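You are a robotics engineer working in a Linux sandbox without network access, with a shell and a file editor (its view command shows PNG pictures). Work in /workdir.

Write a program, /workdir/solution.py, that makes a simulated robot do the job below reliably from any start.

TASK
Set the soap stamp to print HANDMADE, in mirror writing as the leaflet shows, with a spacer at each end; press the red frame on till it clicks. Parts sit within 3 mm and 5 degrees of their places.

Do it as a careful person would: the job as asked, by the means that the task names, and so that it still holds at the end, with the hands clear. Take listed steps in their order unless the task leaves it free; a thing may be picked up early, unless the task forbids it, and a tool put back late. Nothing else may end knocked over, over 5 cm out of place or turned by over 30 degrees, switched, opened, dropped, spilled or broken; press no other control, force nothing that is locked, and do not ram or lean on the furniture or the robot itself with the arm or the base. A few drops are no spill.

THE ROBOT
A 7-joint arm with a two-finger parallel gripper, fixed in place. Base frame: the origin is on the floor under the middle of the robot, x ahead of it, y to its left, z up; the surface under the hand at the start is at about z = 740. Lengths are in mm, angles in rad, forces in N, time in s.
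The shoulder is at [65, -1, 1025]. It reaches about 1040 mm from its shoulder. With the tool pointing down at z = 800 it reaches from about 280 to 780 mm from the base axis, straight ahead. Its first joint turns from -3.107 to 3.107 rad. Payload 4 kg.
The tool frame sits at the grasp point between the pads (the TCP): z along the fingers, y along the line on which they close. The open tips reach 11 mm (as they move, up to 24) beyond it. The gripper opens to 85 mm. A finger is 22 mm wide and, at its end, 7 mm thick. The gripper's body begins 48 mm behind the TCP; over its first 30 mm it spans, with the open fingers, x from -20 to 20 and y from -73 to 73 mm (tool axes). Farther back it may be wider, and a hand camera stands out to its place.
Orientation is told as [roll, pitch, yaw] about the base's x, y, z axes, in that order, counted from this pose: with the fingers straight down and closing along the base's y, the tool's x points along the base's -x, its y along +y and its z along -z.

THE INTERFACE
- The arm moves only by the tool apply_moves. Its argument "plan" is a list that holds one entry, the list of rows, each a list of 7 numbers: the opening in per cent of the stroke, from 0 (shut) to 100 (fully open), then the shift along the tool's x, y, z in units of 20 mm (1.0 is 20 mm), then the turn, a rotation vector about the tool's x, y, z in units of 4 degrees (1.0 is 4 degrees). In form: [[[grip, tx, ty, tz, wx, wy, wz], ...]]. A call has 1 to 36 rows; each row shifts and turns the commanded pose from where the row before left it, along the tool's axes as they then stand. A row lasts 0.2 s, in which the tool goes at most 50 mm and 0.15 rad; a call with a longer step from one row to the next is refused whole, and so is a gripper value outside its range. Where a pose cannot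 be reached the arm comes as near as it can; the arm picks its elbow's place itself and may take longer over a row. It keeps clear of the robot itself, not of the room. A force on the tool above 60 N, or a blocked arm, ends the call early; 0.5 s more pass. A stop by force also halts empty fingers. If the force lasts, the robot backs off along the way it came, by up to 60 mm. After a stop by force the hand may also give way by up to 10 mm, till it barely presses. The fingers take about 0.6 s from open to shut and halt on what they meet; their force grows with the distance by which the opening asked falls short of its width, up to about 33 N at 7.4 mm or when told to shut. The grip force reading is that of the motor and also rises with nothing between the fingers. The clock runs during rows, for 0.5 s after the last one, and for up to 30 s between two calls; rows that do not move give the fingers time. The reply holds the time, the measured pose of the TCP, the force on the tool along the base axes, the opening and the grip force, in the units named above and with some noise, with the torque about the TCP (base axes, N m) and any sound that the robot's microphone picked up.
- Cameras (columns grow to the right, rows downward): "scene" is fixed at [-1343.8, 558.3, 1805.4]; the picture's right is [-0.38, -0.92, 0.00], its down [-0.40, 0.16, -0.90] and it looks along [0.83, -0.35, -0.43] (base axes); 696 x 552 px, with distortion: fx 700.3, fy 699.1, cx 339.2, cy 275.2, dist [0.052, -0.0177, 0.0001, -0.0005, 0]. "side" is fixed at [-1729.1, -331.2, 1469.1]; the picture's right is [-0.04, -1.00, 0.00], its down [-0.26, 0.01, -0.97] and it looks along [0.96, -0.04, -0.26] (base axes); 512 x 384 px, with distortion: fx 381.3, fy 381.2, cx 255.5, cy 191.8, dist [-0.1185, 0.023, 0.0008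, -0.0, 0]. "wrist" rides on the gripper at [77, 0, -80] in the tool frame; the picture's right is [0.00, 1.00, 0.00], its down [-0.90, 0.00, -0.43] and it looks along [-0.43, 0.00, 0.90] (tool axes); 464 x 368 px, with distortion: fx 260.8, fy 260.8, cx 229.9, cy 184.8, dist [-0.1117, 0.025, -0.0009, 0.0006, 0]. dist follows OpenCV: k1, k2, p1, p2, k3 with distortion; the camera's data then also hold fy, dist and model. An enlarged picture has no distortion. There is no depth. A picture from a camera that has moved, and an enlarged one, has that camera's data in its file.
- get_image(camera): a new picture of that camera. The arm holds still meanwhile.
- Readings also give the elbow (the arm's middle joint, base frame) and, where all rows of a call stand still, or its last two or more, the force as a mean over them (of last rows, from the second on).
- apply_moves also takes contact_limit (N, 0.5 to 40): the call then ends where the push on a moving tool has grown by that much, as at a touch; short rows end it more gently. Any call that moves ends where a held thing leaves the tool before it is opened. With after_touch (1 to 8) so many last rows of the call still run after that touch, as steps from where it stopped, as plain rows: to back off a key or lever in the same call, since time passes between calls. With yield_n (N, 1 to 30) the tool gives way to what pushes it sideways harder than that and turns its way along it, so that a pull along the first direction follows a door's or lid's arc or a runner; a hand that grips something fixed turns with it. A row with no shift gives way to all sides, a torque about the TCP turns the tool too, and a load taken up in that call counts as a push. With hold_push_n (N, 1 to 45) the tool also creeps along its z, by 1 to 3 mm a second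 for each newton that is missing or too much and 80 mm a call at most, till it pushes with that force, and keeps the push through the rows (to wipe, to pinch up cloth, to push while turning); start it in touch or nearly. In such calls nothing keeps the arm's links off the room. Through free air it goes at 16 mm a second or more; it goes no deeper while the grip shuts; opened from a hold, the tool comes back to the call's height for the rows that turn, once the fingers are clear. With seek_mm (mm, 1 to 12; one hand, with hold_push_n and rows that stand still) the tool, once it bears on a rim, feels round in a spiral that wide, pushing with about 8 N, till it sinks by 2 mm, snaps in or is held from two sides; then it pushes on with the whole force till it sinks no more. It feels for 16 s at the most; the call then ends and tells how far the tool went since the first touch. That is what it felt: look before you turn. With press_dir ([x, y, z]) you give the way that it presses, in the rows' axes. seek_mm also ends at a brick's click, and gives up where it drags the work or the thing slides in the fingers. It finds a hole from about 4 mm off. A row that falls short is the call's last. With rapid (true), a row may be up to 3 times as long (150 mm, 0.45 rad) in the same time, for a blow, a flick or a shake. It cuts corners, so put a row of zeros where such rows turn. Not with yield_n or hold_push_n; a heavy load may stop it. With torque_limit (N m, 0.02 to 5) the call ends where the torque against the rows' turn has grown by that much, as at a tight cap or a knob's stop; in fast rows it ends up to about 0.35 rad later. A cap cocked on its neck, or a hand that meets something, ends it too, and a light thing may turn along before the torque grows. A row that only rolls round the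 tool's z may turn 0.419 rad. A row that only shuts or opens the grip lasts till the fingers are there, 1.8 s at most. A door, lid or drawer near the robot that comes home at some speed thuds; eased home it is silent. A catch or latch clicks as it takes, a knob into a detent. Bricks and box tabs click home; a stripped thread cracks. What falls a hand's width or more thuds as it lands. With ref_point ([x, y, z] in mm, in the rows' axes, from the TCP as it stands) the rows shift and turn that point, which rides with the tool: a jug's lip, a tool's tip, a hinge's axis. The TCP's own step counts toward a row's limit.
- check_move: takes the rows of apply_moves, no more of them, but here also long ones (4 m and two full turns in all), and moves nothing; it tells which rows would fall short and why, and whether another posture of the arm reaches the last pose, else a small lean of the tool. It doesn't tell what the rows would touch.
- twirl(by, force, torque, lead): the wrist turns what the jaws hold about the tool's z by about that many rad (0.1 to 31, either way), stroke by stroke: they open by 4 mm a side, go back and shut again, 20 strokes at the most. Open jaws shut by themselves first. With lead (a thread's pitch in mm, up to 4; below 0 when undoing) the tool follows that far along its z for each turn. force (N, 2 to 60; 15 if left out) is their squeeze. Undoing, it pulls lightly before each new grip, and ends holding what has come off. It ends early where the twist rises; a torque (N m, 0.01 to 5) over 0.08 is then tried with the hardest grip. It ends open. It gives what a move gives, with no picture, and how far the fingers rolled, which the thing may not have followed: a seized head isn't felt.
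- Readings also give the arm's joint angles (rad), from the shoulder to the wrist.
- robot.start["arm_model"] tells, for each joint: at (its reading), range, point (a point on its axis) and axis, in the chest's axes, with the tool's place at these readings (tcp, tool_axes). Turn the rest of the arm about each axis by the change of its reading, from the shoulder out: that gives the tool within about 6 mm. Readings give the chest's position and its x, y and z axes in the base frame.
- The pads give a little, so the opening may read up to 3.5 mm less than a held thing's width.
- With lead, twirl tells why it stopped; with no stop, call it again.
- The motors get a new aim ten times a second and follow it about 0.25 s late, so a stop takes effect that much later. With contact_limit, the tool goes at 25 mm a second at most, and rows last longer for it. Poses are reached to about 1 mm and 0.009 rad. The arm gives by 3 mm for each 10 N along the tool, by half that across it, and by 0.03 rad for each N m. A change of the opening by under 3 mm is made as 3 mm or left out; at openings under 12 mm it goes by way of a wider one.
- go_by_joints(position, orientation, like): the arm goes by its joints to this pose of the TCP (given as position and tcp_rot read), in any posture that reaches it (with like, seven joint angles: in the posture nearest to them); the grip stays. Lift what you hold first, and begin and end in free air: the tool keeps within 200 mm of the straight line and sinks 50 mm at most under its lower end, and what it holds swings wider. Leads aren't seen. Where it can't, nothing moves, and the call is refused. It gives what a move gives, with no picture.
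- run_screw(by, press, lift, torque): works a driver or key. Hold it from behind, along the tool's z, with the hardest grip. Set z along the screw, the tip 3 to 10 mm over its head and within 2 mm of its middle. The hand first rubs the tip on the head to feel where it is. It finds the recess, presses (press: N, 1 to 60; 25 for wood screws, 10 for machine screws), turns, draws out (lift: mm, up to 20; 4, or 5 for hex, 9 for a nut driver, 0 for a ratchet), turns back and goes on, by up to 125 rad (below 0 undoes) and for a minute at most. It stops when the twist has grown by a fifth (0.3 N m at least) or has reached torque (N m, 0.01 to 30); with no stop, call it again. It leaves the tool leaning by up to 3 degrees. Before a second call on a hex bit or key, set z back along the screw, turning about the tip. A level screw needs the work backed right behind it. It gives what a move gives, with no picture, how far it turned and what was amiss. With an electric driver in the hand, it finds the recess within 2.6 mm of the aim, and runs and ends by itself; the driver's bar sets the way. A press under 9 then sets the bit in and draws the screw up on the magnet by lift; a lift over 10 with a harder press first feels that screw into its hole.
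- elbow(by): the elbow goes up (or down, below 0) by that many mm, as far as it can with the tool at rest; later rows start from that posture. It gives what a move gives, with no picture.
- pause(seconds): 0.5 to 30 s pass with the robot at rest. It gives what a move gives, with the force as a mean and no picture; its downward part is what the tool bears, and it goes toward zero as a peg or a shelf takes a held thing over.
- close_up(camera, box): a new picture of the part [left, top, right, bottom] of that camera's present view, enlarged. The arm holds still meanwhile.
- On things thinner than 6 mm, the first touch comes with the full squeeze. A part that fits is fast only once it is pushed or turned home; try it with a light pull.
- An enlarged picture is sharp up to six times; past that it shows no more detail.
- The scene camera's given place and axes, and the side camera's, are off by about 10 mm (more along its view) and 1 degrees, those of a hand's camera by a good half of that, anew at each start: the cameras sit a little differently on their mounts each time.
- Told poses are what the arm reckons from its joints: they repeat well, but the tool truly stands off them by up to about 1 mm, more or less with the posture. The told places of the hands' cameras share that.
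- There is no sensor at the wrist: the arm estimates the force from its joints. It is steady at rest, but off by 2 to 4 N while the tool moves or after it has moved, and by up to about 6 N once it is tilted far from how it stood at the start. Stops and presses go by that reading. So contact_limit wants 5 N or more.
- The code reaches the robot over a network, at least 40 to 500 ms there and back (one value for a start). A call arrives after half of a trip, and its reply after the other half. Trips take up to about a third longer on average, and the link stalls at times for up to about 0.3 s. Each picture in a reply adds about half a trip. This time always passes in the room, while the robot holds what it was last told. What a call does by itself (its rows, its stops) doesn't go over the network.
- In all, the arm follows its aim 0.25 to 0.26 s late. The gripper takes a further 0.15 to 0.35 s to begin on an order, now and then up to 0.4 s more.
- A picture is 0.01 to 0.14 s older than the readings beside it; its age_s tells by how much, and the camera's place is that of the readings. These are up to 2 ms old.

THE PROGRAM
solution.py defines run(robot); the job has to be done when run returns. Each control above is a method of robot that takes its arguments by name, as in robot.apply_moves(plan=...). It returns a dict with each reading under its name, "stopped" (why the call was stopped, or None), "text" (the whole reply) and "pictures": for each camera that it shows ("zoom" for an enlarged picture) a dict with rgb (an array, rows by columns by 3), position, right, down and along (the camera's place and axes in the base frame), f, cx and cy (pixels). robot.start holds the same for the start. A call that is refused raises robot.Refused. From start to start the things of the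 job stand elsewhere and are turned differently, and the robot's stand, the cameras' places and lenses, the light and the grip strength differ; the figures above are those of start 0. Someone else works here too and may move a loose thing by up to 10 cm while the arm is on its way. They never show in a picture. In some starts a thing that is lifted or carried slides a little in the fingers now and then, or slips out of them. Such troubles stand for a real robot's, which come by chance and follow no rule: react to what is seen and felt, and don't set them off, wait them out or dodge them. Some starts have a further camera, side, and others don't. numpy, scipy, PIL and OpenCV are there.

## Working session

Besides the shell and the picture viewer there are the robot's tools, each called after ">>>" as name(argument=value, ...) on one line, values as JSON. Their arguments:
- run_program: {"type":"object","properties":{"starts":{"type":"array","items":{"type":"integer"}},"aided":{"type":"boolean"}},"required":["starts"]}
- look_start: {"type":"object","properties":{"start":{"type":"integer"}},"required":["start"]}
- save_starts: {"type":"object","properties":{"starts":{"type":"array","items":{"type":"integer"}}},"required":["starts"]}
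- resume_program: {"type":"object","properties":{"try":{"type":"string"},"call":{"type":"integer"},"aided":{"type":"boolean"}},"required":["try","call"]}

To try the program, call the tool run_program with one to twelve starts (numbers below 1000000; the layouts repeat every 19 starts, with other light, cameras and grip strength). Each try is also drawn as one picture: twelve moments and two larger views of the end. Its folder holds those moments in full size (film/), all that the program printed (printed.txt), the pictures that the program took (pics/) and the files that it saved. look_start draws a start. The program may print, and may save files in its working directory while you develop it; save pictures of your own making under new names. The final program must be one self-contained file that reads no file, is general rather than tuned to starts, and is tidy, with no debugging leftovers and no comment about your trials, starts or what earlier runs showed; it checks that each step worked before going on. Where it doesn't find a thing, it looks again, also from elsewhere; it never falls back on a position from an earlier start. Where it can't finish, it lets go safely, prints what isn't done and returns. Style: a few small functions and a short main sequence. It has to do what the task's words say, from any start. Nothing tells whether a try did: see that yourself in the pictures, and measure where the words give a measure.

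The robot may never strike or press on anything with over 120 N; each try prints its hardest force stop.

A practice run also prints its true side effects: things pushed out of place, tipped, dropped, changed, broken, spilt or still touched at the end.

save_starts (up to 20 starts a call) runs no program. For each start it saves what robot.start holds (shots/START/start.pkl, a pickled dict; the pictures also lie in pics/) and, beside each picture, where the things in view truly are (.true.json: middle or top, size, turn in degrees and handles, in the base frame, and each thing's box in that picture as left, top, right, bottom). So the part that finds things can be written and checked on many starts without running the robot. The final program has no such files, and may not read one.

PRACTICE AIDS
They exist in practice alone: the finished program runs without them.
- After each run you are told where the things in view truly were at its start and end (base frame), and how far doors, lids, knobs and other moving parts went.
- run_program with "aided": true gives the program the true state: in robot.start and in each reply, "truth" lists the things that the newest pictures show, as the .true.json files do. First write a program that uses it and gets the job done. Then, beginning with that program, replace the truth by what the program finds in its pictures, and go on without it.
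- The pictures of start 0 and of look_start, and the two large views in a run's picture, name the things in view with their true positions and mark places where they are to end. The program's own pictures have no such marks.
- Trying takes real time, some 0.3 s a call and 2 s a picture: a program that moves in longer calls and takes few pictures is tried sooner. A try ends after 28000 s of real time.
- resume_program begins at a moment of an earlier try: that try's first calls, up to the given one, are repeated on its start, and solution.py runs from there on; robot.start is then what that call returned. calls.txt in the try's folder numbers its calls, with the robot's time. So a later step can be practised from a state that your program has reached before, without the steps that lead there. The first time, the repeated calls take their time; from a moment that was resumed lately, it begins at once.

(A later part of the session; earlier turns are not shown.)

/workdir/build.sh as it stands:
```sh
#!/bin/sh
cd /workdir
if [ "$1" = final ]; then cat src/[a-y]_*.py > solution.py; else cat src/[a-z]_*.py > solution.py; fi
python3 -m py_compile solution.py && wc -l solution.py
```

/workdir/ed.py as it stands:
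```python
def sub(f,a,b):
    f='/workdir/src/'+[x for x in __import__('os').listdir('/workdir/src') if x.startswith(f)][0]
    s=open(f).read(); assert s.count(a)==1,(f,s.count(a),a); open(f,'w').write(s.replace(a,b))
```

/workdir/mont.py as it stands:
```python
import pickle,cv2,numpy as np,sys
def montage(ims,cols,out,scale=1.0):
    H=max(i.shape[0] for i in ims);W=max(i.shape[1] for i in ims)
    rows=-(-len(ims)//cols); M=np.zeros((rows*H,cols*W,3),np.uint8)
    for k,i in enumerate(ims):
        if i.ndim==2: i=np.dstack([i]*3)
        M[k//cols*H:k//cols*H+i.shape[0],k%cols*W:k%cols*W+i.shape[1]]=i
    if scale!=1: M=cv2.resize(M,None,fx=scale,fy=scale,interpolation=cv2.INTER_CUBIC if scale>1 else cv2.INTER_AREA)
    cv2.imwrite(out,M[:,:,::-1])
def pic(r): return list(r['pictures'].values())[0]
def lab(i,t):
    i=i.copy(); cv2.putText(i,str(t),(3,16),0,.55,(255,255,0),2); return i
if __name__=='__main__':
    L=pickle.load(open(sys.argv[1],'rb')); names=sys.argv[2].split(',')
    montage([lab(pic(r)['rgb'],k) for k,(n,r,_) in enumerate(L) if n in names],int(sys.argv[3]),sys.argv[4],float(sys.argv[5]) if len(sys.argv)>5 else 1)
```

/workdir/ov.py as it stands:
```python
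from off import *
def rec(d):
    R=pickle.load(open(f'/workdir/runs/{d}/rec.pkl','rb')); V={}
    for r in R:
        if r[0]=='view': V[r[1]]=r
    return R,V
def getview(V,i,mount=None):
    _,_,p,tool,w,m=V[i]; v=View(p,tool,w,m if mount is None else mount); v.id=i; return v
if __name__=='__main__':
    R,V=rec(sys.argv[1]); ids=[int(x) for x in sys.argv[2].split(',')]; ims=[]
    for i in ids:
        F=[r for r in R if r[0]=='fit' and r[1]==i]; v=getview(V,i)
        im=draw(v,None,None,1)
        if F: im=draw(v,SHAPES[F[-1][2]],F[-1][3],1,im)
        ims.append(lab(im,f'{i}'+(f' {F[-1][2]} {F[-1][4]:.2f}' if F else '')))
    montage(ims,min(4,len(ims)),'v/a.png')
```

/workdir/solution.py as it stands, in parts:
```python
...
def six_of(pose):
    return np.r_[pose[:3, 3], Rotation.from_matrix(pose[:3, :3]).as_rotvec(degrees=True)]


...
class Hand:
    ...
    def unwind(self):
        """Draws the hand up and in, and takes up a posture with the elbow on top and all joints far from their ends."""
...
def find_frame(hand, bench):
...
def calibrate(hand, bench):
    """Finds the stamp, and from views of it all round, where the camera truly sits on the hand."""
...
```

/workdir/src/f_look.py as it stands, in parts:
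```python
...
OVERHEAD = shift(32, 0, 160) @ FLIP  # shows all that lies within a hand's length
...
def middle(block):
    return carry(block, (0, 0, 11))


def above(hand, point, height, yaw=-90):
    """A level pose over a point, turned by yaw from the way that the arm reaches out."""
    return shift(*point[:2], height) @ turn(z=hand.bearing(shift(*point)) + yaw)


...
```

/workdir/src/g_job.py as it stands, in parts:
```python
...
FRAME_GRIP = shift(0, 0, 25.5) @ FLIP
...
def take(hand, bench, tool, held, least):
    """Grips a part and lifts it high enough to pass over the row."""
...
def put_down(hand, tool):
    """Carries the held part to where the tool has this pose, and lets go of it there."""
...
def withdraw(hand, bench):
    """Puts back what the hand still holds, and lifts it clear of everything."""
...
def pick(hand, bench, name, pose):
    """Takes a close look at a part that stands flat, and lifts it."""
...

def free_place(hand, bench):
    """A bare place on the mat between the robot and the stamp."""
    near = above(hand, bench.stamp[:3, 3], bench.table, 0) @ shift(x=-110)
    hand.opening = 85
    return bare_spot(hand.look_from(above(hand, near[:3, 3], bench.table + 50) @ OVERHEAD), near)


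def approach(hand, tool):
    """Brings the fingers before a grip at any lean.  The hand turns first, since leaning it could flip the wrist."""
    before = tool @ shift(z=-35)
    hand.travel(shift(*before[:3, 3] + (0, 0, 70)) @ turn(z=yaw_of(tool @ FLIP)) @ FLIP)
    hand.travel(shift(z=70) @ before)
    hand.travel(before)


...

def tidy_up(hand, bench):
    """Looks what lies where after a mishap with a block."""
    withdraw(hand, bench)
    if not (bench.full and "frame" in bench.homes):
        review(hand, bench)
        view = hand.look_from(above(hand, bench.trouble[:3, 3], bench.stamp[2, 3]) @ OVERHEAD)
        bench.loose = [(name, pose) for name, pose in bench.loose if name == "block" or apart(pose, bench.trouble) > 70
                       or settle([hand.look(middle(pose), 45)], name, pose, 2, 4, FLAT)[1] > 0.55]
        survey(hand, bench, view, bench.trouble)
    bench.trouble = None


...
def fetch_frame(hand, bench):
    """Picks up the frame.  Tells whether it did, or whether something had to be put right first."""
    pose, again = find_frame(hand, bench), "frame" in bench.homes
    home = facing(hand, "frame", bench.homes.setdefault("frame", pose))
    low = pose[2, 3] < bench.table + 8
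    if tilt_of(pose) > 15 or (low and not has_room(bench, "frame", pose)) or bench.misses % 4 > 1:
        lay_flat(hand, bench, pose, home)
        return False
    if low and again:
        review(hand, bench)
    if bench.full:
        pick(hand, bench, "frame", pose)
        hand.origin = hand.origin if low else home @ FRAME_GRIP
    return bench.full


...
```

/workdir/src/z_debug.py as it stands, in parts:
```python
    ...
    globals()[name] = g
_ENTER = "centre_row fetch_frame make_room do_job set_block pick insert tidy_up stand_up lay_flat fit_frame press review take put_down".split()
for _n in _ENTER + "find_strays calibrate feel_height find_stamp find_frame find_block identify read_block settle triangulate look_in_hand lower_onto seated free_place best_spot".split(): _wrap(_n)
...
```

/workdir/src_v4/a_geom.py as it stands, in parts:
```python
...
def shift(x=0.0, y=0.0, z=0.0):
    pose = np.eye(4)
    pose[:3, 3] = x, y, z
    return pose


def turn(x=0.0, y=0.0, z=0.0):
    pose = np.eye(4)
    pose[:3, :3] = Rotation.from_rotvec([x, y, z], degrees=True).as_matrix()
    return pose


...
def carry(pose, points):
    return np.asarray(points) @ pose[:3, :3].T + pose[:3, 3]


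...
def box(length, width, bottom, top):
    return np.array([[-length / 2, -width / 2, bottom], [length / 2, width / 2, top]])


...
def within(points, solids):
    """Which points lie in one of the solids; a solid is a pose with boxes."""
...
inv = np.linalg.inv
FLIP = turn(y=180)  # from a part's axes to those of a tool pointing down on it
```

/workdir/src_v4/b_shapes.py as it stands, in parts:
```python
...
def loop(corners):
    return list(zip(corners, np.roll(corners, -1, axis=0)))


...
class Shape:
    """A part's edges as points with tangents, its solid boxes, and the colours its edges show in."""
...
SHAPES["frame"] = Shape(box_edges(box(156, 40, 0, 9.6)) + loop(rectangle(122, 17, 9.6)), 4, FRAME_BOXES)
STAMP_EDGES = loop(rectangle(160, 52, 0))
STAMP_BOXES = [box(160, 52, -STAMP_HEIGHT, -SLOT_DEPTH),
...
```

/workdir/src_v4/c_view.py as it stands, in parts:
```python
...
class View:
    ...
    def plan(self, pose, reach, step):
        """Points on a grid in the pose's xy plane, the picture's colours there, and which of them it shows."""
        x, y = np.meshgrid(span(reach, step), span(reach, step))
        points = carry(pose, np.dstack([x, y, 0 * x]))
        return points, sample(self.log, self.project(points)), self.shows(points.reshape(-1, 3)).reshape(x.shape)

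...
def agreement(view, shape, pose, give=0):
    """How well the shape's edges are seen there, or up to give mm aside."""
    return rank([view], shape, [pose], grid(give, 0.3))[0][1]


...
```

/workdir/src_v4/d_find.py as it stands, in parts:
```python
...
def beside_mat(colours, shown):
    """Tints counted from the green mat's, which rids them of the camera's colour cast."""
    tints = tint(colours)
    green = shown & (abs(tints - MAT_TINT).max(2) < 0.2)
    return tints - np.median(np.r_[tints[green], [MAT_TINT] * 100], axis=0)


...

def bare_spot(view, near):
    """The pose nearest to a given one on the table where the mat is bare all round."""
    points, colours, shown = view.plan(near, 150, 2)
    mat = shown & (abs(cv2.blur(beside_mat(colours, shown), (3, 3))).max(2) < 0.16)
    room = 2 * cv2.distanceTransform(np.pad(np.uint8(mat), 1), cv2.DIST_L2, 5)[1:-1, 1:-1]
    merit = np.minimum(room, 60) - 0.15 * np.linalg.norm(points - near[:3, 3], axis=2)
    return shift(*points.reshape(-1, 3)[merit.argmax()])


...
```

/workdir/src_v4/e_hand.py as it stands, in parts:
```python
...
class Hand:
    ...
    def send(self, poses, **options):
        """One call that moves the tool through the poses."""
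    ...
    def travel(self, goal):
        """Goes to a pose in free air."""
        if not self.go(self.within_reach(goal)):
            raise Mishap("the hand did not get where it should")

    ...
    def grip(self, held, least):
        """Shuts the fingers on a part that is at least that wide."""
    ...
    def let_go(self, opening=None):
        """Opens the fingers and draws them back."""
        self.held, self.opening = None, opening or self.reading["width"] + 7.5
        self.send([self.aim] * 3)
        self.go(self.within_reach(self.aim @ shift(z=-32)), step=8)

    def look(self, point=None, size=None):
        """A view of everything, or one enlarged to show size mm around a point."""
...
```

View /workdir/v/a.png

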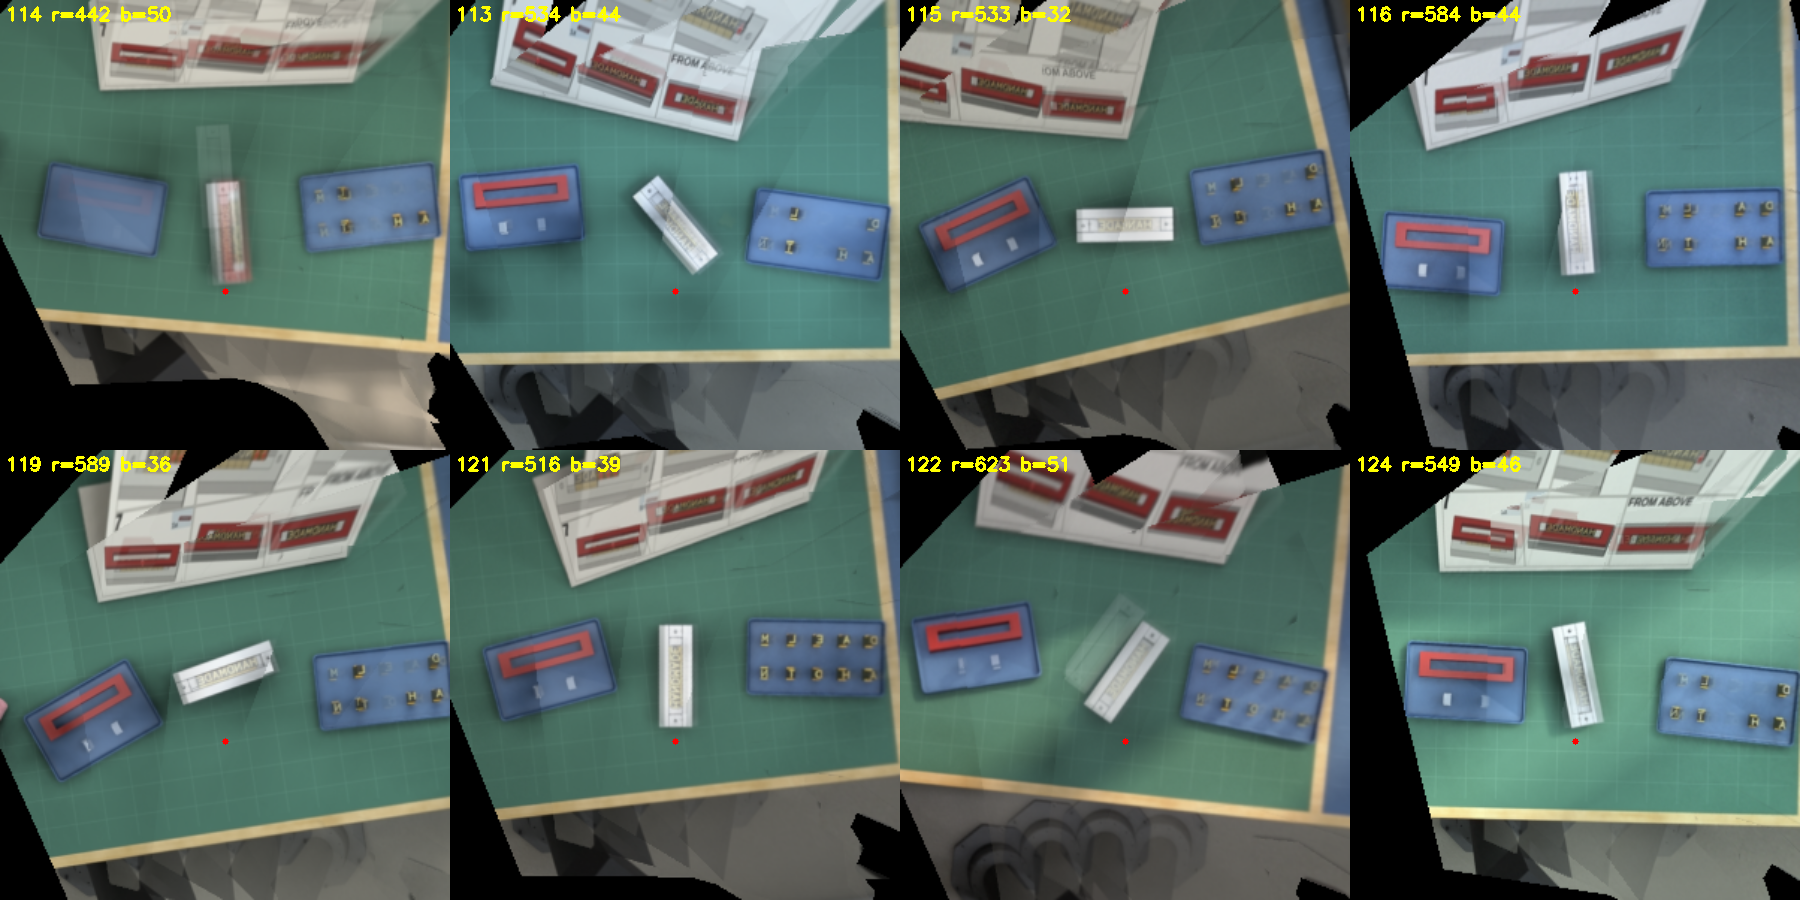

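```bash
cd /workdir; cp -r src src_v5; python3 - <<'E'
from ed import sub
sub('b','''STAMP_EDGES = loop''','''HOLE = np.array([carry(turn(z=angle), (3, 0, 9.6)) for angle in range(0, 360, 30)])
PEG_HOLES = Shape(loop(HOLE + (70, 0, 0)) + loop(HOLE - (70, 0, 0)), 1)  # they show when the frame lies upside down
STAMP_EDGES = loop''')
sub('d','''def bare_spot(view, near):
    """The pose nearest to a given one on the table where the mat is bare all round."""
    points, colours, shown = view.plan(near, 150, 2)
    mat = shown & (abs(cv2.blur(beside_mat(colours, shown), (3, 3))).max(2) < 0.16)
    room = 2 * cv2.distanceTransform(np.pad(np.uint8(mat), 1), cv2.DIST_L2, 5)[1:-1, 1:-1]
    merit = np.minimum(room, 60) - 0.15 * np.linalg.norm(points - near[:3, 3], axis=2)
''','''def bare_spot(view, near, length, ignored):
    """The place nearest to a pose on the table where the mat is bare all round a line of this length along its y."""
    points, colours, shown = view.plan(near, 150, 2)
    mat = shown & (abs(cv2.blur(beside_mat(colours, shown), (3, 3))).max(2) < 0.16)
    mat |= within(points.reshape(-1, 3), ignored).reshape(mat.shape)
    room = 2 * cv2.distanceTransform(np.pad(np.uint8(mat), 1), cv2.DIST_L2, 5)[1:-1, 1:-1]
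    room = cv2.erode(room, np.ones((length // 2 + 1, 1)))
    merit = np.minimum(room, 60) - 0.15 * np.linalg.norm(points - near[:3, 3], axis=2)
''')
sub('g','''def free_place(hand, bench):
    """A bare place on the mat between the robot and the stamp."""''','''def free_place(hand, bench, length=0, ignored=()):
    """A bare place on the mat between the robot and the stamp."""''')
sub('g','''bench.table + 50) @ OVERHEAD), near)''','''bench.table + 50) @ OVERHEAD), near, length, ignored)''')
sub('g','''def tidy_up(hand, bench):''','''def turn_over(hand, bench, pose):
    """Takes the frame by one end at a slant, swings it past the upright, and lowers it so that it pivots in the grip."""
    def slanted(along, height, lean):  # the tool with the corner of its pads there
        return place @ shift(along, 0, height) @ FLIP @ turn(y=lean) @ shift(7.6, 0, -19.2)

    place = free_place(hand, bench, 120, [(pose, [box(175, 60, -5, 15)])])
    place = above(hand, place[:3, 3], bench.table)
    pick(hand, bench, "frame", pose)
    put_down(hand, place @ FRAME_GRIP)
    tool = slanted(63.4, 6.9, 52)
    approach(hand, tool)
    take(hand, bench, tool, inv(tool) @ place, 37.5)
    arc = [slanted(90 - 160 * np.sin(a), 6 + 140 * np.cos(a), -65 * np.cos(a)) for a in np.linspace(0, np.pi / 2, 30)]
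    for goal in (shift(z=180) @ tool, shift(z=40) @ arc[0], arc[0]):
        hand.travel(goal)
    hand.send(arc, contact_limit=25)
    hand.let_go()
    withdraw(hand, bench)


def tidy_up(hand, bench):''')
sub('g','''        return False
    if low and again:''','''        return False
    if agreement(hand.look(middle(pose), 190), PEG_HOLES, pose, 2) > 0.45:
        turn_over(hand, bench, pose)
        return False
    if low and again:''')
sub('z','"centre_row fetch_frame','"turn_over centre_row fetch_frame')
E
./build.sh; cat > q8.py <<'E'
from ov import *
import glob
from multiprocessing import Pool
def one(d):
    R,V=rec(d); out=[]
    F=[r for r in R if r[0]=='fit' and r[2]=='frame']
    for t in [r for r in R if r[0]=='tri' and r[4]>2][:3]:
        f=[r for r in F if r[1]==t[1][-1]]
        if f and f[0][4]>.82: out.append(round(float(agreement(getview(V,t[1][-1],f[0][5]),PEG_HOLES,f[0][3],2)),2))
    return d[-3:],out
with Pool(4) as P: print(P.map(one,[d[5:] for d in sorted(glob.glob('runs/03[034]_*'))]))
E
head -5 off.py; python3 q8.py
```

```text
1307 solution.py
import sys,pickle,time,numpy as np,cv2
from mont import *
np.set_printoptions(precision=2,suppress=True,linewidth=200)
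import glob
for f in sorted(glob.glob('/workdir/src/[a-g]_*.py')): exec(open(f).read())
[('100', [0.05]), ('101', [0.09, 0.1]), ('102', [0.06]), ('103', [0.06]), ('104', [0.04]), ('t93', [0.13]), ('t94', [0.08]), ('t95', [0.09]), ('t96', [0.05]), ('t97', [0.1]), ('t98', [0.13]), ('t99', [0.06]), ('105', [0.15, 0.08, 0.11]), ('106', [0.05]), ('107', [0.06]), ('108', [0.07]), ('109', [0.1, 0.15, 0.09]), ('110', [0.05]), ('111', [0.04, 0.07]), ('112', [0.1]), ('113', [0.08]), ('114', [0.06, 0.89, 0.77]), ('115', [0.13]), ('116', [0.08]), ('117', [0.07]), ('118', [0.03]), ('119', [0.05]), ('120', [0.16]), ('121', [0.04]), ('122', [0.11, 0.07]), ('123', [0.09]), ('124', [0.12])]
```

```bash
cd /workdir; cat > flip.py <<'E'


def do_job(hand, bench):
    _S.update(hand=hand, bench=bench)
    hand.unwind()
    calibrate(hand, bench)
    for k in range(3):
        pose = find_frame(hand, bench); bench.homes.setdefault("frame", pose)
        print("holes %.2f" % agreement(hand.look(middle(pose), 190), PEG_HOLES, pose, 2), six_of(pose).round())
        if k < 2:
            try: turn_over(hand, bench, pose)
            except Mishap as m: print(m); withdraw(hand, bench)
E
./build.sh; cat flip.py >> solution.py
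```

```text
1307 solution.py
```

>>> run_program(starts=[0,2])

```text
start 0: the program ran to its end; ended at 273 s after 130 calls; force stops 0; side effects: none; picture: runs/035_start0/film.png
truly, at the start (base frame, mm): steel stamp block middle [389.0, 411.0, 755.0], turned 54.0 degrees; letter e block middle [568.0, 228.0, 756.0], turned -34.0 degrees; letter d block middle [538.0, 183.0, 756.0], turned -34.0 degrees; letter a block middle [608.0, 136.0, 756.0], turned -34.0 degrees; letter m block middle [499.0, 274.0, 756.0], turned -34.0 degrees; letter d block middle [638.0, 181.0, 756.0], turned -34.0 degrees; letter n block middle [469.0, 230.0, 756.0], turned -34.0 degrees; letter a block middle [603.0, 204.0, 756.0], turned -34.0 degrees; letter h block middle [573.0, 159.0, 756.0], turned -34.0 degrees; blank spacer middle [167.0, 492.0, 755.0], turned -50.0 degrees; blank spacer middle [206.0, 446.0, 755.0], turned -50.0 degrees; red keeper frame middle [228.0, 505.0, 749.0], turned -50.0 degrees; frame tray middle [209.0, 489.0, 745.0], turned -50.0 degrees; washcloth middle [41.0, 702.0, 761.0], its own corners [[114.0, 695.0, 743.0], [9.0, 676.0, 743.0], [-89.0, 733.0, 749.0], [127.0, 793.0, 745.0]], 40% lying open
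truly, at the end (base frame, mm): steel stamp block middle [389.0, 411.0, 755.0], turned 54.0 degrees; letter e block middle [568.0, 228.0, 756.0], turned -34.0 degrees; letter d block middle [538.0, 183.0, 756.0], turned -34.0 degrees; letter a block middle [608.0, 136.0, 756.0], turned -34.0 degrees; letter m block middle [499.0, 274.0, 756.0], turned -34.0 degrees; letter n block middle [469.0, 230.0, 756.0], turned -34.0 degrees; letter a block middle [603.0, 204.0, 756.0], turned -34.0 degrees; blank spacer middle [167.0, 492.0, 755.0], turned -50.0 degrees; blank spacer middle [206.0, 446.0, 755.0], turned -50.0 degrees; red keeper frame middle [237.0, 296.0, 745.0], turned 136.0 degrees; frame tray middle [209.0, 489.0, 745.0], turned -50.0 degrees; letter t block middle [503.0, 206.0, 756.0], turned -34.0 degrees; letter l block middle [534.0, 251.0, 756.0], turned -34.0 degrees; type tray middle [553.0, 205.0, 745.0], turned -34.0 degrees; leaflet middle [558.0, 587.0, 873.0], turned -38.0 degrees
holes 0.09 [228. 505. 744.  -0.   0. -50.]
holes 0.87 [310. 299. 739.   0.  -0. -41.]
the fingers missed a part
holes 0.91 [237. 296. 739.   0.  -0. -43.]

start 2: the program ran to its end; ended at 313 s after 139 calls; force stops 0; side effects: none; picture: runs/035_start2/film.png
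truly, at the start (base frame, mm): steel stamp block middle [486.0, 402.0, 755.0], turned 48.0 degrees; letter e block middle [660.0, 253.0, 756.0], turned -45.0 degrees; letter d block middle [622.0, 215.0, 756.0], turned -45.0 degrees; letter a block middle [682.0, 156.0, 756.0], turned -45.0 degrees; letter m block middle [601.0, 313.0, 756.0], turned -45.0 degrees; letter d block middle [720.0, 194.0, 756.0], turned -45.0 degrees; letter n block middle [563.0, 274.0, 756.0], turned -45.0 degrees; letter a block middle [690.0, 223.0, 756.0], turned -45.0 degrees; letter h block middle [652.0, 185.0, 756.0], turned -45.0 degrees; blank spacer middle [257.0, 534.0, 755.0], turned -50.0 degrees; blank spacer middle [295.0, 487.0, 755.0], turned -50.0 degrees; red keeper frame middle [318.0, 546.0, 749.0], turned -50.0 degrees; frame tray middle [299.0, 530.0, 745.0], turned -50.0 degrees; letter t block middle [593.0, 245.0, 756.0], turned -45.0 degrees; letter l block middle [631.0, 283.0, 756.0], turned -45.0 degrees; type tray middle [641.0, 234.0, 745.0], turned -45.0 degrees
truly, at the end (base frame, mm): steel stamp block middle [486.0, 402.0, 755.0], turned 48.0 degrees; letter e block middle [660.0, 253.0, 756.0], turned -45.0 degrees; letter d block middle [622.0, 215.0, 756.0], turned -45.0 degrees; letter a block middle [682.0, 156.0, 756.0], turned -45.0 degrees; letter m block middle [601.0, 313.0, 756.0], turned -45.0 degrees; letter d block middle [720.0, 194.0, 756.0], turned -45.0 degrees; letter n block middle [563.0, 274.0, 756.0], turned -45.0 degrees; letter a block middle [690.0, 223.0, 756.0], turned -45.0 degrees; letter h block middle [652.0, 185.0, 756.0], turned -45.0 degrees; blank spacer middle [257.0, 534.0, 755.0], turned -50.0 degrees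; blank spacer middle [295.0, 487.0, 755.0], turned -50.0 degrees; red keeper frame middle [382.0, 309.0, 745.0], turned -47.0 degrees; letter t block middle [593.0, 245.0, 756.0], turned -45.0 degrees; frame tray middle [299.0, 530.0, 745.0], turned -50.0 degrees; letter l block middle [631.0, 283.0, 756.0], turned -45.0 degrees; type tray middle [641.0, 234.0, 745.0], turned -45.0 degrees
holes 0.03 [318. 546. 743.  -1.   0. -50.]
holes 0.88 [382. 311. 739.   0.   0. -47.]
holes 0.04 [382. 309. 740.   1.  -0. -47.]
```

```bash
cd /workdir; ls; ls runs | tail -8; cat src/g_job.py
```

```text
__pycache__
b1.py
b2.py
b3.py
build.sh
col.py
e1.py
ed.py
exp.py
fk.py
fk2.py
flip.py
lib0.py
m1.py
m2.py
m3.py
m4.py
meas.py
mont.py
mounts.pkl
o1.py
o2.py
o3.py
o4.py
off.py
ov.py
p1.py
p10.py
p11.py
p2.py
p3.py
p4.py
p5.py
p6.py
p7.py
p8.py
p9.py
pics
q1.py
q2.py
q3.py
q4.py
q5.py
q6.py
q7.py
q8.py
res.py
rev.pkl
runs
shots
sm.sh
soak.py
soak.sh
solution.py
src
src_v1
src_v2
src_v3
src_v4
src_v5
st.py
start0
t1.py
v
x.py
x1.npy
034_start119
034_start120
034_start121
034_start122
034_start123
034_start124
035_start0
035_start2
# ---------------------------------------------------------------- handling

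BLOCK_GRIP = shift(6, 0, 36.5) @ FLIP  # the pads end at the face that goes against the row
FRAME_GRIP = shift(0, 0, 25.5) @ FLIP
CLEARANCE = 27  # a part carried so high over the stamp clears the type even if it has slid in the fingers
BODY_POINTS = fill(BODY, 1)


def grip_for(name):
    """The tool's pose on a part that stands flat, and the part's width between the pads."""
    return (FRAME_GRIP, 40) if name == "frame" else (BLOCK_GRIP, 15)


def hull_of(*openings):
    """Points of the gripper that have to stay clear of other things; its tips may just touch."""
    return np.concatenate([fill(finger_boxes(opening) + [[-2, -1, 0], [2, 1, -1]], 5) for opening in openings])


def has_room(bench, name, pose):
    grip, width = grip_for(name)
    return not within(carry(pose @ grip, hull_of(width, width + 11)), bench.solids(pose)).any()


def take(hand, bench, tool, held, least):
    """Grips a part and lifts it high enough to pass over the row."""
    bench.misses += 1
    if not hand.land(hand.within_reach(tool), 0):
        raise Mishap("something is in the fingers' way")
    hand.grip(held, least)
    if not hand.go(shift(z=8) @ hand.aim, step=4, touch=12):
        hand.let_go()
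        raise Mishap("a part does not come up")
    bench.misses = 0
    hand.rise_to(bench.stamp[2, 3] + CLEARANCE + max(held[2, 3], 25))


def put_down(hand, tool):
    """Carries the held part to where the tool has this pose, and lets go of it there."""
    hand.travel(shift(z=max(hand.aim[2, 3] - tool[2, 3], 20)) @ tool)
    landed = hand.land(hand.within_reach(tool), 1.5)
    hand.let_go()
    if not landed:
        raise Mishap("something is in the way of a part")


def withdraw(hand, bench):
    """Puts back what the hand still holds, and lifts it clear of everything."""
    if hand.held is not None:
        hand.rise_to(bench.stamp[2, 3] + 60)
        put_down(hand, hand.origin)
    hand.rise_to(bench.stamp[2, 3] + 120)
    if hand.twisted:
        hand.unwind()


def pick(hand, bench, name, pose):
    """Takes a close look at a part that stands flat, and lifts it."""
    (grip, width), views = grip_for(name), []
    hand.opening = width + 11
    for offset in (shift(35, 0, 85), shift(0, 0, 38)):
        hand.travel(pose @ offset @ grip)
        views.append(hand.look(middle(pose), 190 if name == "frame" else 50))
        seen, score = settle(views, name, pose, 7, 8, LEVEL if len(views) > 1 else FLAT)
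        if score < 0.45 or (len(views) > 1 and apart(seen, pose) > 4):
            raise Mishap(f"the {name} is not where it was")
        pose = seen
    if name in GLYPH_STROKES and read_glyph(views[0], pose, 2)[0] != name:
        raise Mishap(f"the {name} is not where it was")
    take(hand, bench, pose @ grip, inv(grip), width - 2.5)


def look_in_hand(hand, name, level=None):
    """Measures how the part sits in the fingers.

    One picture hardly tells how far off a block is, so unless it stands on a known level it is
    taken to have slid along the fingers only.
    """
    part, shape = hand.pose @ hand.held, SHAPES[name]
    view = hand.look(carry(part, (-35, 0, 5)), 110) if name == "frame" else hand.look(middle(part), 40)
    if level is None:
        slack, step = ((5, 0.5, 6, 0, 3, 0.5), 2) if name == "frame" else ((0, 0.5, 9, 0, 0.5, 0), 6)
        poses = [view.tool @ shift(z=20) @ turn(y=pitch) @ shift(z=-20) @ hand.held for pitch in span(18, step)]
    else:
        slack, poses = (5, 0.5, 0, 0, 0, 0), [shift(z=level - part[2, 3]) @ part]
    pose, _ = rank([view], shape, poses, grid(slack[:3], 0.5) @ view.tool[:3, :3].T, blur=0.25)[0]
    pose = refine([view], shape, pose, slack)
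    if agreement(view, shape, pose) < 0.35:
        raise Mishap(f"the {name} sits badly in the fingers")
    hand.held = inv(view.tool) @ pose


def lower_onto(hand, bench, name, place, press):
    """Lowers the held part onto a place given in the stamp's axes.  Tells whether it got there."""
    over = bench.stamp @ shift(*place[:2], CLEARANCE)
    hand.rise_to((over @ inv(hand.held))[2, 3])
    hand.travel(over @ inv(hand.held))
    look_in_hand(hand, name)
    hand.go(bench.stamp @ shift(*place[:2], 18) @ inv(hand.held))
    return hand.land(bench.stamp @ shift(*place) @ inv(hand.held), press)


# ---------------------------------------------------------------- putting right what was dropped

def release_lean(held):
    """The tool's lean that stands a held block up, or else lays it flat, and how good that is."""
    leans = np.arange(-28, 51)
    up = np.c_[np.sin(np.radians(leans)), 0 * leans, -np.cos(np.radians(leans))] @ held[:3, :3]
    merits = np.where(up[:, 2] > 0.9, 0.7 + up[:, 2], abs(up[:, :2]).max(1))
    return leans[merits.argmax()], merits.max()


def grip_merit(held):
    """Rates a grip on a block by how much pad bears on it, short of the very tips, and how well it can be put down."""
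    x, y, z = carry(held, BODY_POINTS).T
    near, between = (abs(x) < 12.5) & (z < TIP + 1), (abs(x) < 10.5) & (z < TIP - 2.5)
    area = min((between & (side > side[near].max(initial=0) - 0.4)).sum() for side in (y, -y))
    lean, merit = release_lean(held)
    block, tips = (carry(turn(y=lean), points)[:, 2].max() for points in (np.c_[x, y, z], rectangle(22, 22, TIP)))
    return min(area / 55, 1) + merit if area > 7 and block > tips + 0.5 else 0


def closing_lines(pose):
    """Ways for the fingers to close on a block, with a cost: on its faces, or level on the edges of a tilted one."""
    axes = [*pose[:3, :3].T, *-pose[:3, :3].T]
    on_faces = [(axis, 0.5 * abs(axis[2])) for axis in axes if abs(axis[2]) < 0.72]
    return on_faces + [(axis * (1, 1, 0) / np.hypot(*axis[:2]), 1) for axis in axes if 0.2 < abs(axis[2]) < 0.9]


def block_grips(hand, bench, pose, leans):
    """Tool poses and openings for a block that lies anyhow, best first."""
    points, solids, grips = carry(pose, np.r_[BODY_POINTS, rectangle(9, 12, GLYPH_TOP)]), bench.solids(pose), []
    for across, cost in closing_lines(pose):
        extent = (points - middle(pose)) @ across
        base, opening = shift(*middle(pose) + across * (extent.min() + extent.max()) / 2), np.ptp(extent) + 8
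        base[:3, :3] = Rotation.align_vectors([across, (0, 0, -1)], [(0, 1, 0), (0, 0, 1)], (1e6, 1))[0].as_matrix()
        outward = abs(np.cos(np.radians(yaw_of(base @ FLIP) - hand.bearing(base))))
        hull = hull_of(max(opening - 13, 12), opening)
        for lean, aside, depth in product([lean for lean in leans if lean * outward < 26], span(12, 2), span(12, 1)):
            tool = base @ turn(y=lean) @ shift(aside, 0, depth - TIP)
            merit, room = grip_merit(inv(tool) @ pose), carry(tool, hull)
            if merit and room[:, 2].min() > points[:, 2].min() + 1 and not within(room, solids).any():
                grips.append((cost + 0.004 * lean + 0.005 * (abs(aside) + depth + opening) - merit, tool, opening))
    return [grip[1:] for grip in sorted(grips, key=lambda grip: grip[0])]


def free_place(hand, bench, length=0, ignored=()):
    """A bare place on the mat between the robot and the stamp."""
    near = above(hand, bench.stamp[:3, 3], bench.table, 0) @ shift(x=-110)
    hand.opening = 85
    return bare_spot(hand.look_from(above(hand, near[:3, 3], bench.table + 50) @ OVERHEAD), near, length, ignored)


def approach(hand, tool):
    """Brings the fingers before a grip at any lean.  The hand turns first, since leaning it could flip the wrist."""
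    before = tool @ shift(z=-35)
    hand.travel(shift(*before[:3, 3] + (0, 0, 70)) @ turn(z=yaw_of(tool @ FLIP)) @ FLIP)
    hand.travel(shift(z=70) @ before)
    hand.travel(before)


def sunk(bench, pose):
    """Whether a block lies flat in the slot, where only the corners of leaning fingers reach it."""
    along, aside, height = carry(inv(bench.stamp), middle(pose))
    return abs(along) < 55 and abs(aside) < 5 and height < -2.6


def make_room(hand, bench, pose):
    """Drags a sunk block to where the fingers can dip in on both sides, shortening the row first if need be."""
    if bench.count > 4:
        bench.count, bench.pictures = bench.count - 1, bench.pictures[:bench.count]
        stand_up(hand, bench, bench.stamp @ shift(PLACES[bench.count], 0, -SLOT_DEPTH))
        return
    along = carry(inv(bench.stamp), middle(pose))[0]
    way = 30 - along
    tool, hand.opening = bench.stamp @ shift(along + 3 * np.sign(way), 0, 1.8 + TIP) @ FLIP, 0
    approach(hand, tool)
    if hand.land(tool, 2):
        hand.go(shift(*way * bench.stamp[:3, 0]) @ hand.aim, step=2)
    withdraw(hand, bench)


def stand_up(hand, bench, pose):
    """Brings a block that lies badly or is hemmed in to a bare place, and stands it up there."""
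    place = free_place(hand, bench)
    for _ in range(5):
        leans = (25,) if sunk(bench, pose) else (0, 25, 52) if apart(pose, place) < 40 else (0, 25)
        grips = block_grips(hand, bench, pose, leans)
        if not grips and sunk(bench, pose):
            return make_room(hand, bench, pose)
        if not grips:
            raise Mishap("a block lies where it cannot be gripped")
        tool, hand.opening = grips[8 * bench.misses % len(grips)]
        approach(hand, tool)
        held = inv(tool) @ pose
        take(hand, bench, tool, held, 9)
        yaw = -180 if abs(held[1, 2]) > 0.7 else -90 if wrap(yaw_of(tool @ FLIP) - hand.bearing(tool)) < 0 else -270
        part = above(hand, place[:3, 3], 0, yaw) @ FLIP @ turn(y=release_lean(held)[0]) @ held
        points = carry(part, BODY_POINTS)
        part = shift(*place[:2, 3] - middle(part)[:2], bench.table - points[:, 2].min()) @ part
        put_down(hand, part @ inv(held))
        known = len(bench.loose)
        withdraw(hand, bench)
        close = hand.look_from(above(hand, place[:3, 3], bench.table + 110, -180) @ FLIP, middle(part), 70)
        identify(hand, bench, close, shift(*middle(part)))
        if len(bench.loose) == known:
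            raise Mishap("a block is not where it was put")
        if bench.loose[-1][0] != "block":
            return
        pose = bench.loose.pop()[1]
    raise Stuck("a dropped block cannot be stood up")


def lay_flat(hand, bench, pose, home):
    """Takes the frame by one rail, the upper one first, as squarely as the arm can reach it, and lays it down."""
    roll, side = np.degrees(np.arcsin(pose[2, 1])), np.copysign(1, pose[2, 1]) * (-1) ** bench.misses
    rail, hand.opening = pose @ shift(0, 14.25 * side, 5), 19
    for limit in range(35, -1, -5):
        skew = np.clip(roll, -limit, limit) - roll
        tool = rail @ turn(x=skew) @ shift(z=TIP - 3 - abs(skew) / 20) @ FLIP
        if hand.stretch(tool) < hand.REACH - 5:
            break
    approach(hand, tool)
    held = inv(tool) @ rail @ turn(x=skew) @ inv(rail) @ pose  # the pads turn it square
    take(hand, bench, tool, held, 8)
    hand.rise_to(bench.stamp[2, 3] + 60)
    put_down(hand, home @ inv(held))
    withdraw(hand, bench)


def turn_over(hand, bench, pose):
    """Takes the frame by one end at a slant, swings it past the upright, and lowers it so that it pivots in the grip."""
    def slanted(along, height, lean):  # the tool with the corner of its pads there
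        return place @ shift(along, 0, height) @ FLIP @ turn(y=lean) @ shift(7.6, 0, -19.2)

    place = free_place(hand, bench, 120, [(pose, [box(175, 60, -5, 15)])])
    place = above(hand, place[:3, 3], bench.table)
    pick(hand, bench, "frame", pose)
    put_down(hand, place @ FRAME_GRIP)
    tool = slanted(63.4, 6.9, 52)
    approach(hand, tool)
    take(hand, bench, tool, inv(tool) @ place, 37.5)
    arc = [slanted(90 - 160 * np.sin(a), 6 + 140 * np.cos(a), -65 * np.cos(a)) for a in np.linspace(0, np.pi / 2, 30)]
    for goal in (shift(z=180) @ tool, shift(z=40) @ arc[0], arc[0]):
        hand.travel(goal)
    hand.send(arc, contact_limit=25)
    hand.let_go()
    withdraw(hand, bench)


def tidy_up(hand, bench):
    """Looks what lies where after a mishap with a block."""
    withdraw(hand, bench)
    if not (bench.full and "frame" in bench.homes):
        review(hand, bench)
        view = hand.look_from(above(hand, bench.trouble[:3, 3], bench.stamp[2, 3]) @ OVERHEAD)
        bench.loose = [(name, pose) for name, pose in bench.loose if name == "block" or apart(pose, bench.trouble) > 70
                       or settle([hand.look(middle(pose), 45)], name, pose, 2, 4, FLAT)[1] > 0.55]
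        survey(hand, bench, view, bench.trouble)
    bench.trouble = None


# ---------------------------------------------------------------- the job

def insert(hand, bench, name):
    """Lowers the held block into the slot clear of the row, slides it home and lets go."""
    along, last = PLACES[bench.count], bench.count == len(ROW) - 1
    entry, home = (along - 0.3, along + 0.4) if last else (along + 4, along - 2.5)
    for aside in (0, 0.5, -0.5, 1, -1):
        measure_stamp(hand, bench, [shift(min(entry, -5), 0, CLEARANCE) @ BLOCK_GRIP], BODY)
        if last and lower_onto(hand, bench, name, (along + 4, 19, 0), 4):  # little room is left: gauge it on the rim
            look_in_hand(hand, name, bench.stamp[2, 3])
        if lower_onto(hand, bench, name, (entry, aside, -SLOT_DEPTH), 4):
            eased = shift(z=hand.pose[2, 3] + 0.8 - hand.aim[2, 3]) @ hand.aim
            hand.send([eased] * 2)
            hand.go(shift(*bench.stamp[:3, :3] @ (home - entry, -aside, 0)) @ eased, step=1, touch=10)
            hand.let_go()
            bench.count += 1
            return
        hand.rise_to(bench.stamp[2, 3] + CLEARANCE + hand.held[2, 3])
    raise Mishap(f"the {name} does not go into the slot")


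def centre_row(hand, bench):
    """Nudges the packed row to the middle of the slot, with the fingers astride the peg at the stamp's end."""
    start, end = (bench.stamp @ shift(along, 0, 1.5 + TIP) @ FLIP for along in (-73.5, -70))
    hand.opening = 9
    hand.travel(shift(z=35) @ start)
    if hand.land(start, 0):
        hand.go(end, step=0.5, touch=7)
        hand.go(start, step=2)
    withdraw(hand, bench)
    bench.pictures.pop()
    review(hand, bench)


def set_block(hand, bench):
    """Sets the next block of the row, unless one has to be stood up first."""
    name, pose = find_block(hand, bench, ROW[bench.count] if bench.count < len(ROW) else "block")
    if name == "block" or not has_room(bench, name, pose):
        stand_up(hand, bench, pose)
    else:
        pick(hand, bench, name, pose)
        insert(hand, bench, name)
    review(hand, bench)
    if bench.full:
        centre_row(hand, bench)


def restore_spares(hand, bench):
    """Puts letters that are not needed back where they first stood, if they have been knocked away."""
    for name, pose in [entry for entry in bench.loose if entry[0] not in ROW]:
        home = bench.homes[name]
        if apart(pose, home) > 30 or abs(wrap(yaw_of(pose) - yaw_of(home))) > 20:
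            bench.loose = [entry for entry in bench.loose if entry[0] != name]
            pick(hand, bench, name, pose)
            hand.travel(shift(z=45) @ home @ BLOCK_GRIP)
            look_in_hand(hand, name)
            put_down(hand, home @ inv(hand.held))
            withdraw(hand, bench)
            bench.note(name, home)


def press(hand, bench, along):
    """Presses on the frame's rails with the fingertips, harder by stages, till it snaps home."""
    tool, hand.opening = bench.stamp @ shift(along, 0, 10.7 + TIP) @ FLIP, 23
    hand.travel(shift(z=20) @ tool)
    if hand.land(tool, 0):
        while not (hand.snapped or hand.reading["stopped"]) and hand.aim[2, 3] > tool[2, 3] - 30:
            hand.send([shift(z=-depth) @ hand.aim for depth in (1.5, 3)])
            if hand.reading["wrist_force"][2] > 42:
                break
    hand.rise_to(tool[2, 3] + 20)


def fetch_frame(hand, bench):
    """Picks up the frame.  Tells whether it did, or whether something had to be put right first."""
    pose, again = find_frame(hand, bench), "frame" in bench.homes
    home = facing(hand, "frame", bench.homes.setdefault("frame", pose))
    low = pose[2, 3] < bench.table + 8
    if tilt_of(pose) > 15 or (low and not has_room(bench, "frame", pose)) or bench.misses % 4 > 1:
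        lay_flat(hand, bench, pose, home)
        return False
    if agreement(hand.look(middle(pose), 190), PEG_HOLES, pose, 2) > 0.45:
        turn_over(hand, bench, pose)
        return False
    if low and again:
        review(hand, bench)
    if bench.full:
        pick(hand, bench, "frame", pose)
        hand.origin = hand.origin if low else home @ FRAME_GRIP
    return bench.full


def fit_frame(hand, bench):
    """Sets the held frame over the type and presses it till it clicks."""
    hand.snapped = False
    for aside in (0, 0.6, -0.6):
        measure_stamp(hand, bench, [shift(6, y, CLEARANCE) @ FRAME_GRIP for y in (16, -16)], FRAME_BOXES)
        if lower_onto(hand, bench, "frame", (0, aside, 1), 2):
            hand.let_go(52)
            for along in (0, -35, 35):
                if not hand.snapped:
                    press(hand, bench, along)
            break
        hand.rise_to(bench.stamp[2, 3] + CLEARANCE + hand.held[2, 3])
    if not hand.snapped:
        raise Mishap("the frame does not click on")


def do_job(hand, bench):
    hand.unwind()
    calibrate(hand, bench)
    review(hand, bench)
    for _ in range(50):
        try:
            if bench.trouble is not None:
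                tidy_up(hand, bench)
            elif not bench.full:
                set_block(hand, bench)
            else:
                restore_spares(hand, bench)
                if fetch_frame(hand, bench):
                    fit_frame(hand, bench)
                    return
        except Mishap as mishap:
            print("Trying again:", mishap)
            bench.trouble = hand.pose
    raise Stuck("too much went wrong")


def run(robot):
    hand, bench = Hand(robot), Bench()
    try:
        do_job(hand, bench)
    except (Stuck, Mishap) as why:
        print(f"Not done: {why}; {bench.count} of {len(ROW)} blocks are set and the frame is not on")
    for _ in range(2):
        with suppress(Mishap):
            withdraw(hand, bench)
```

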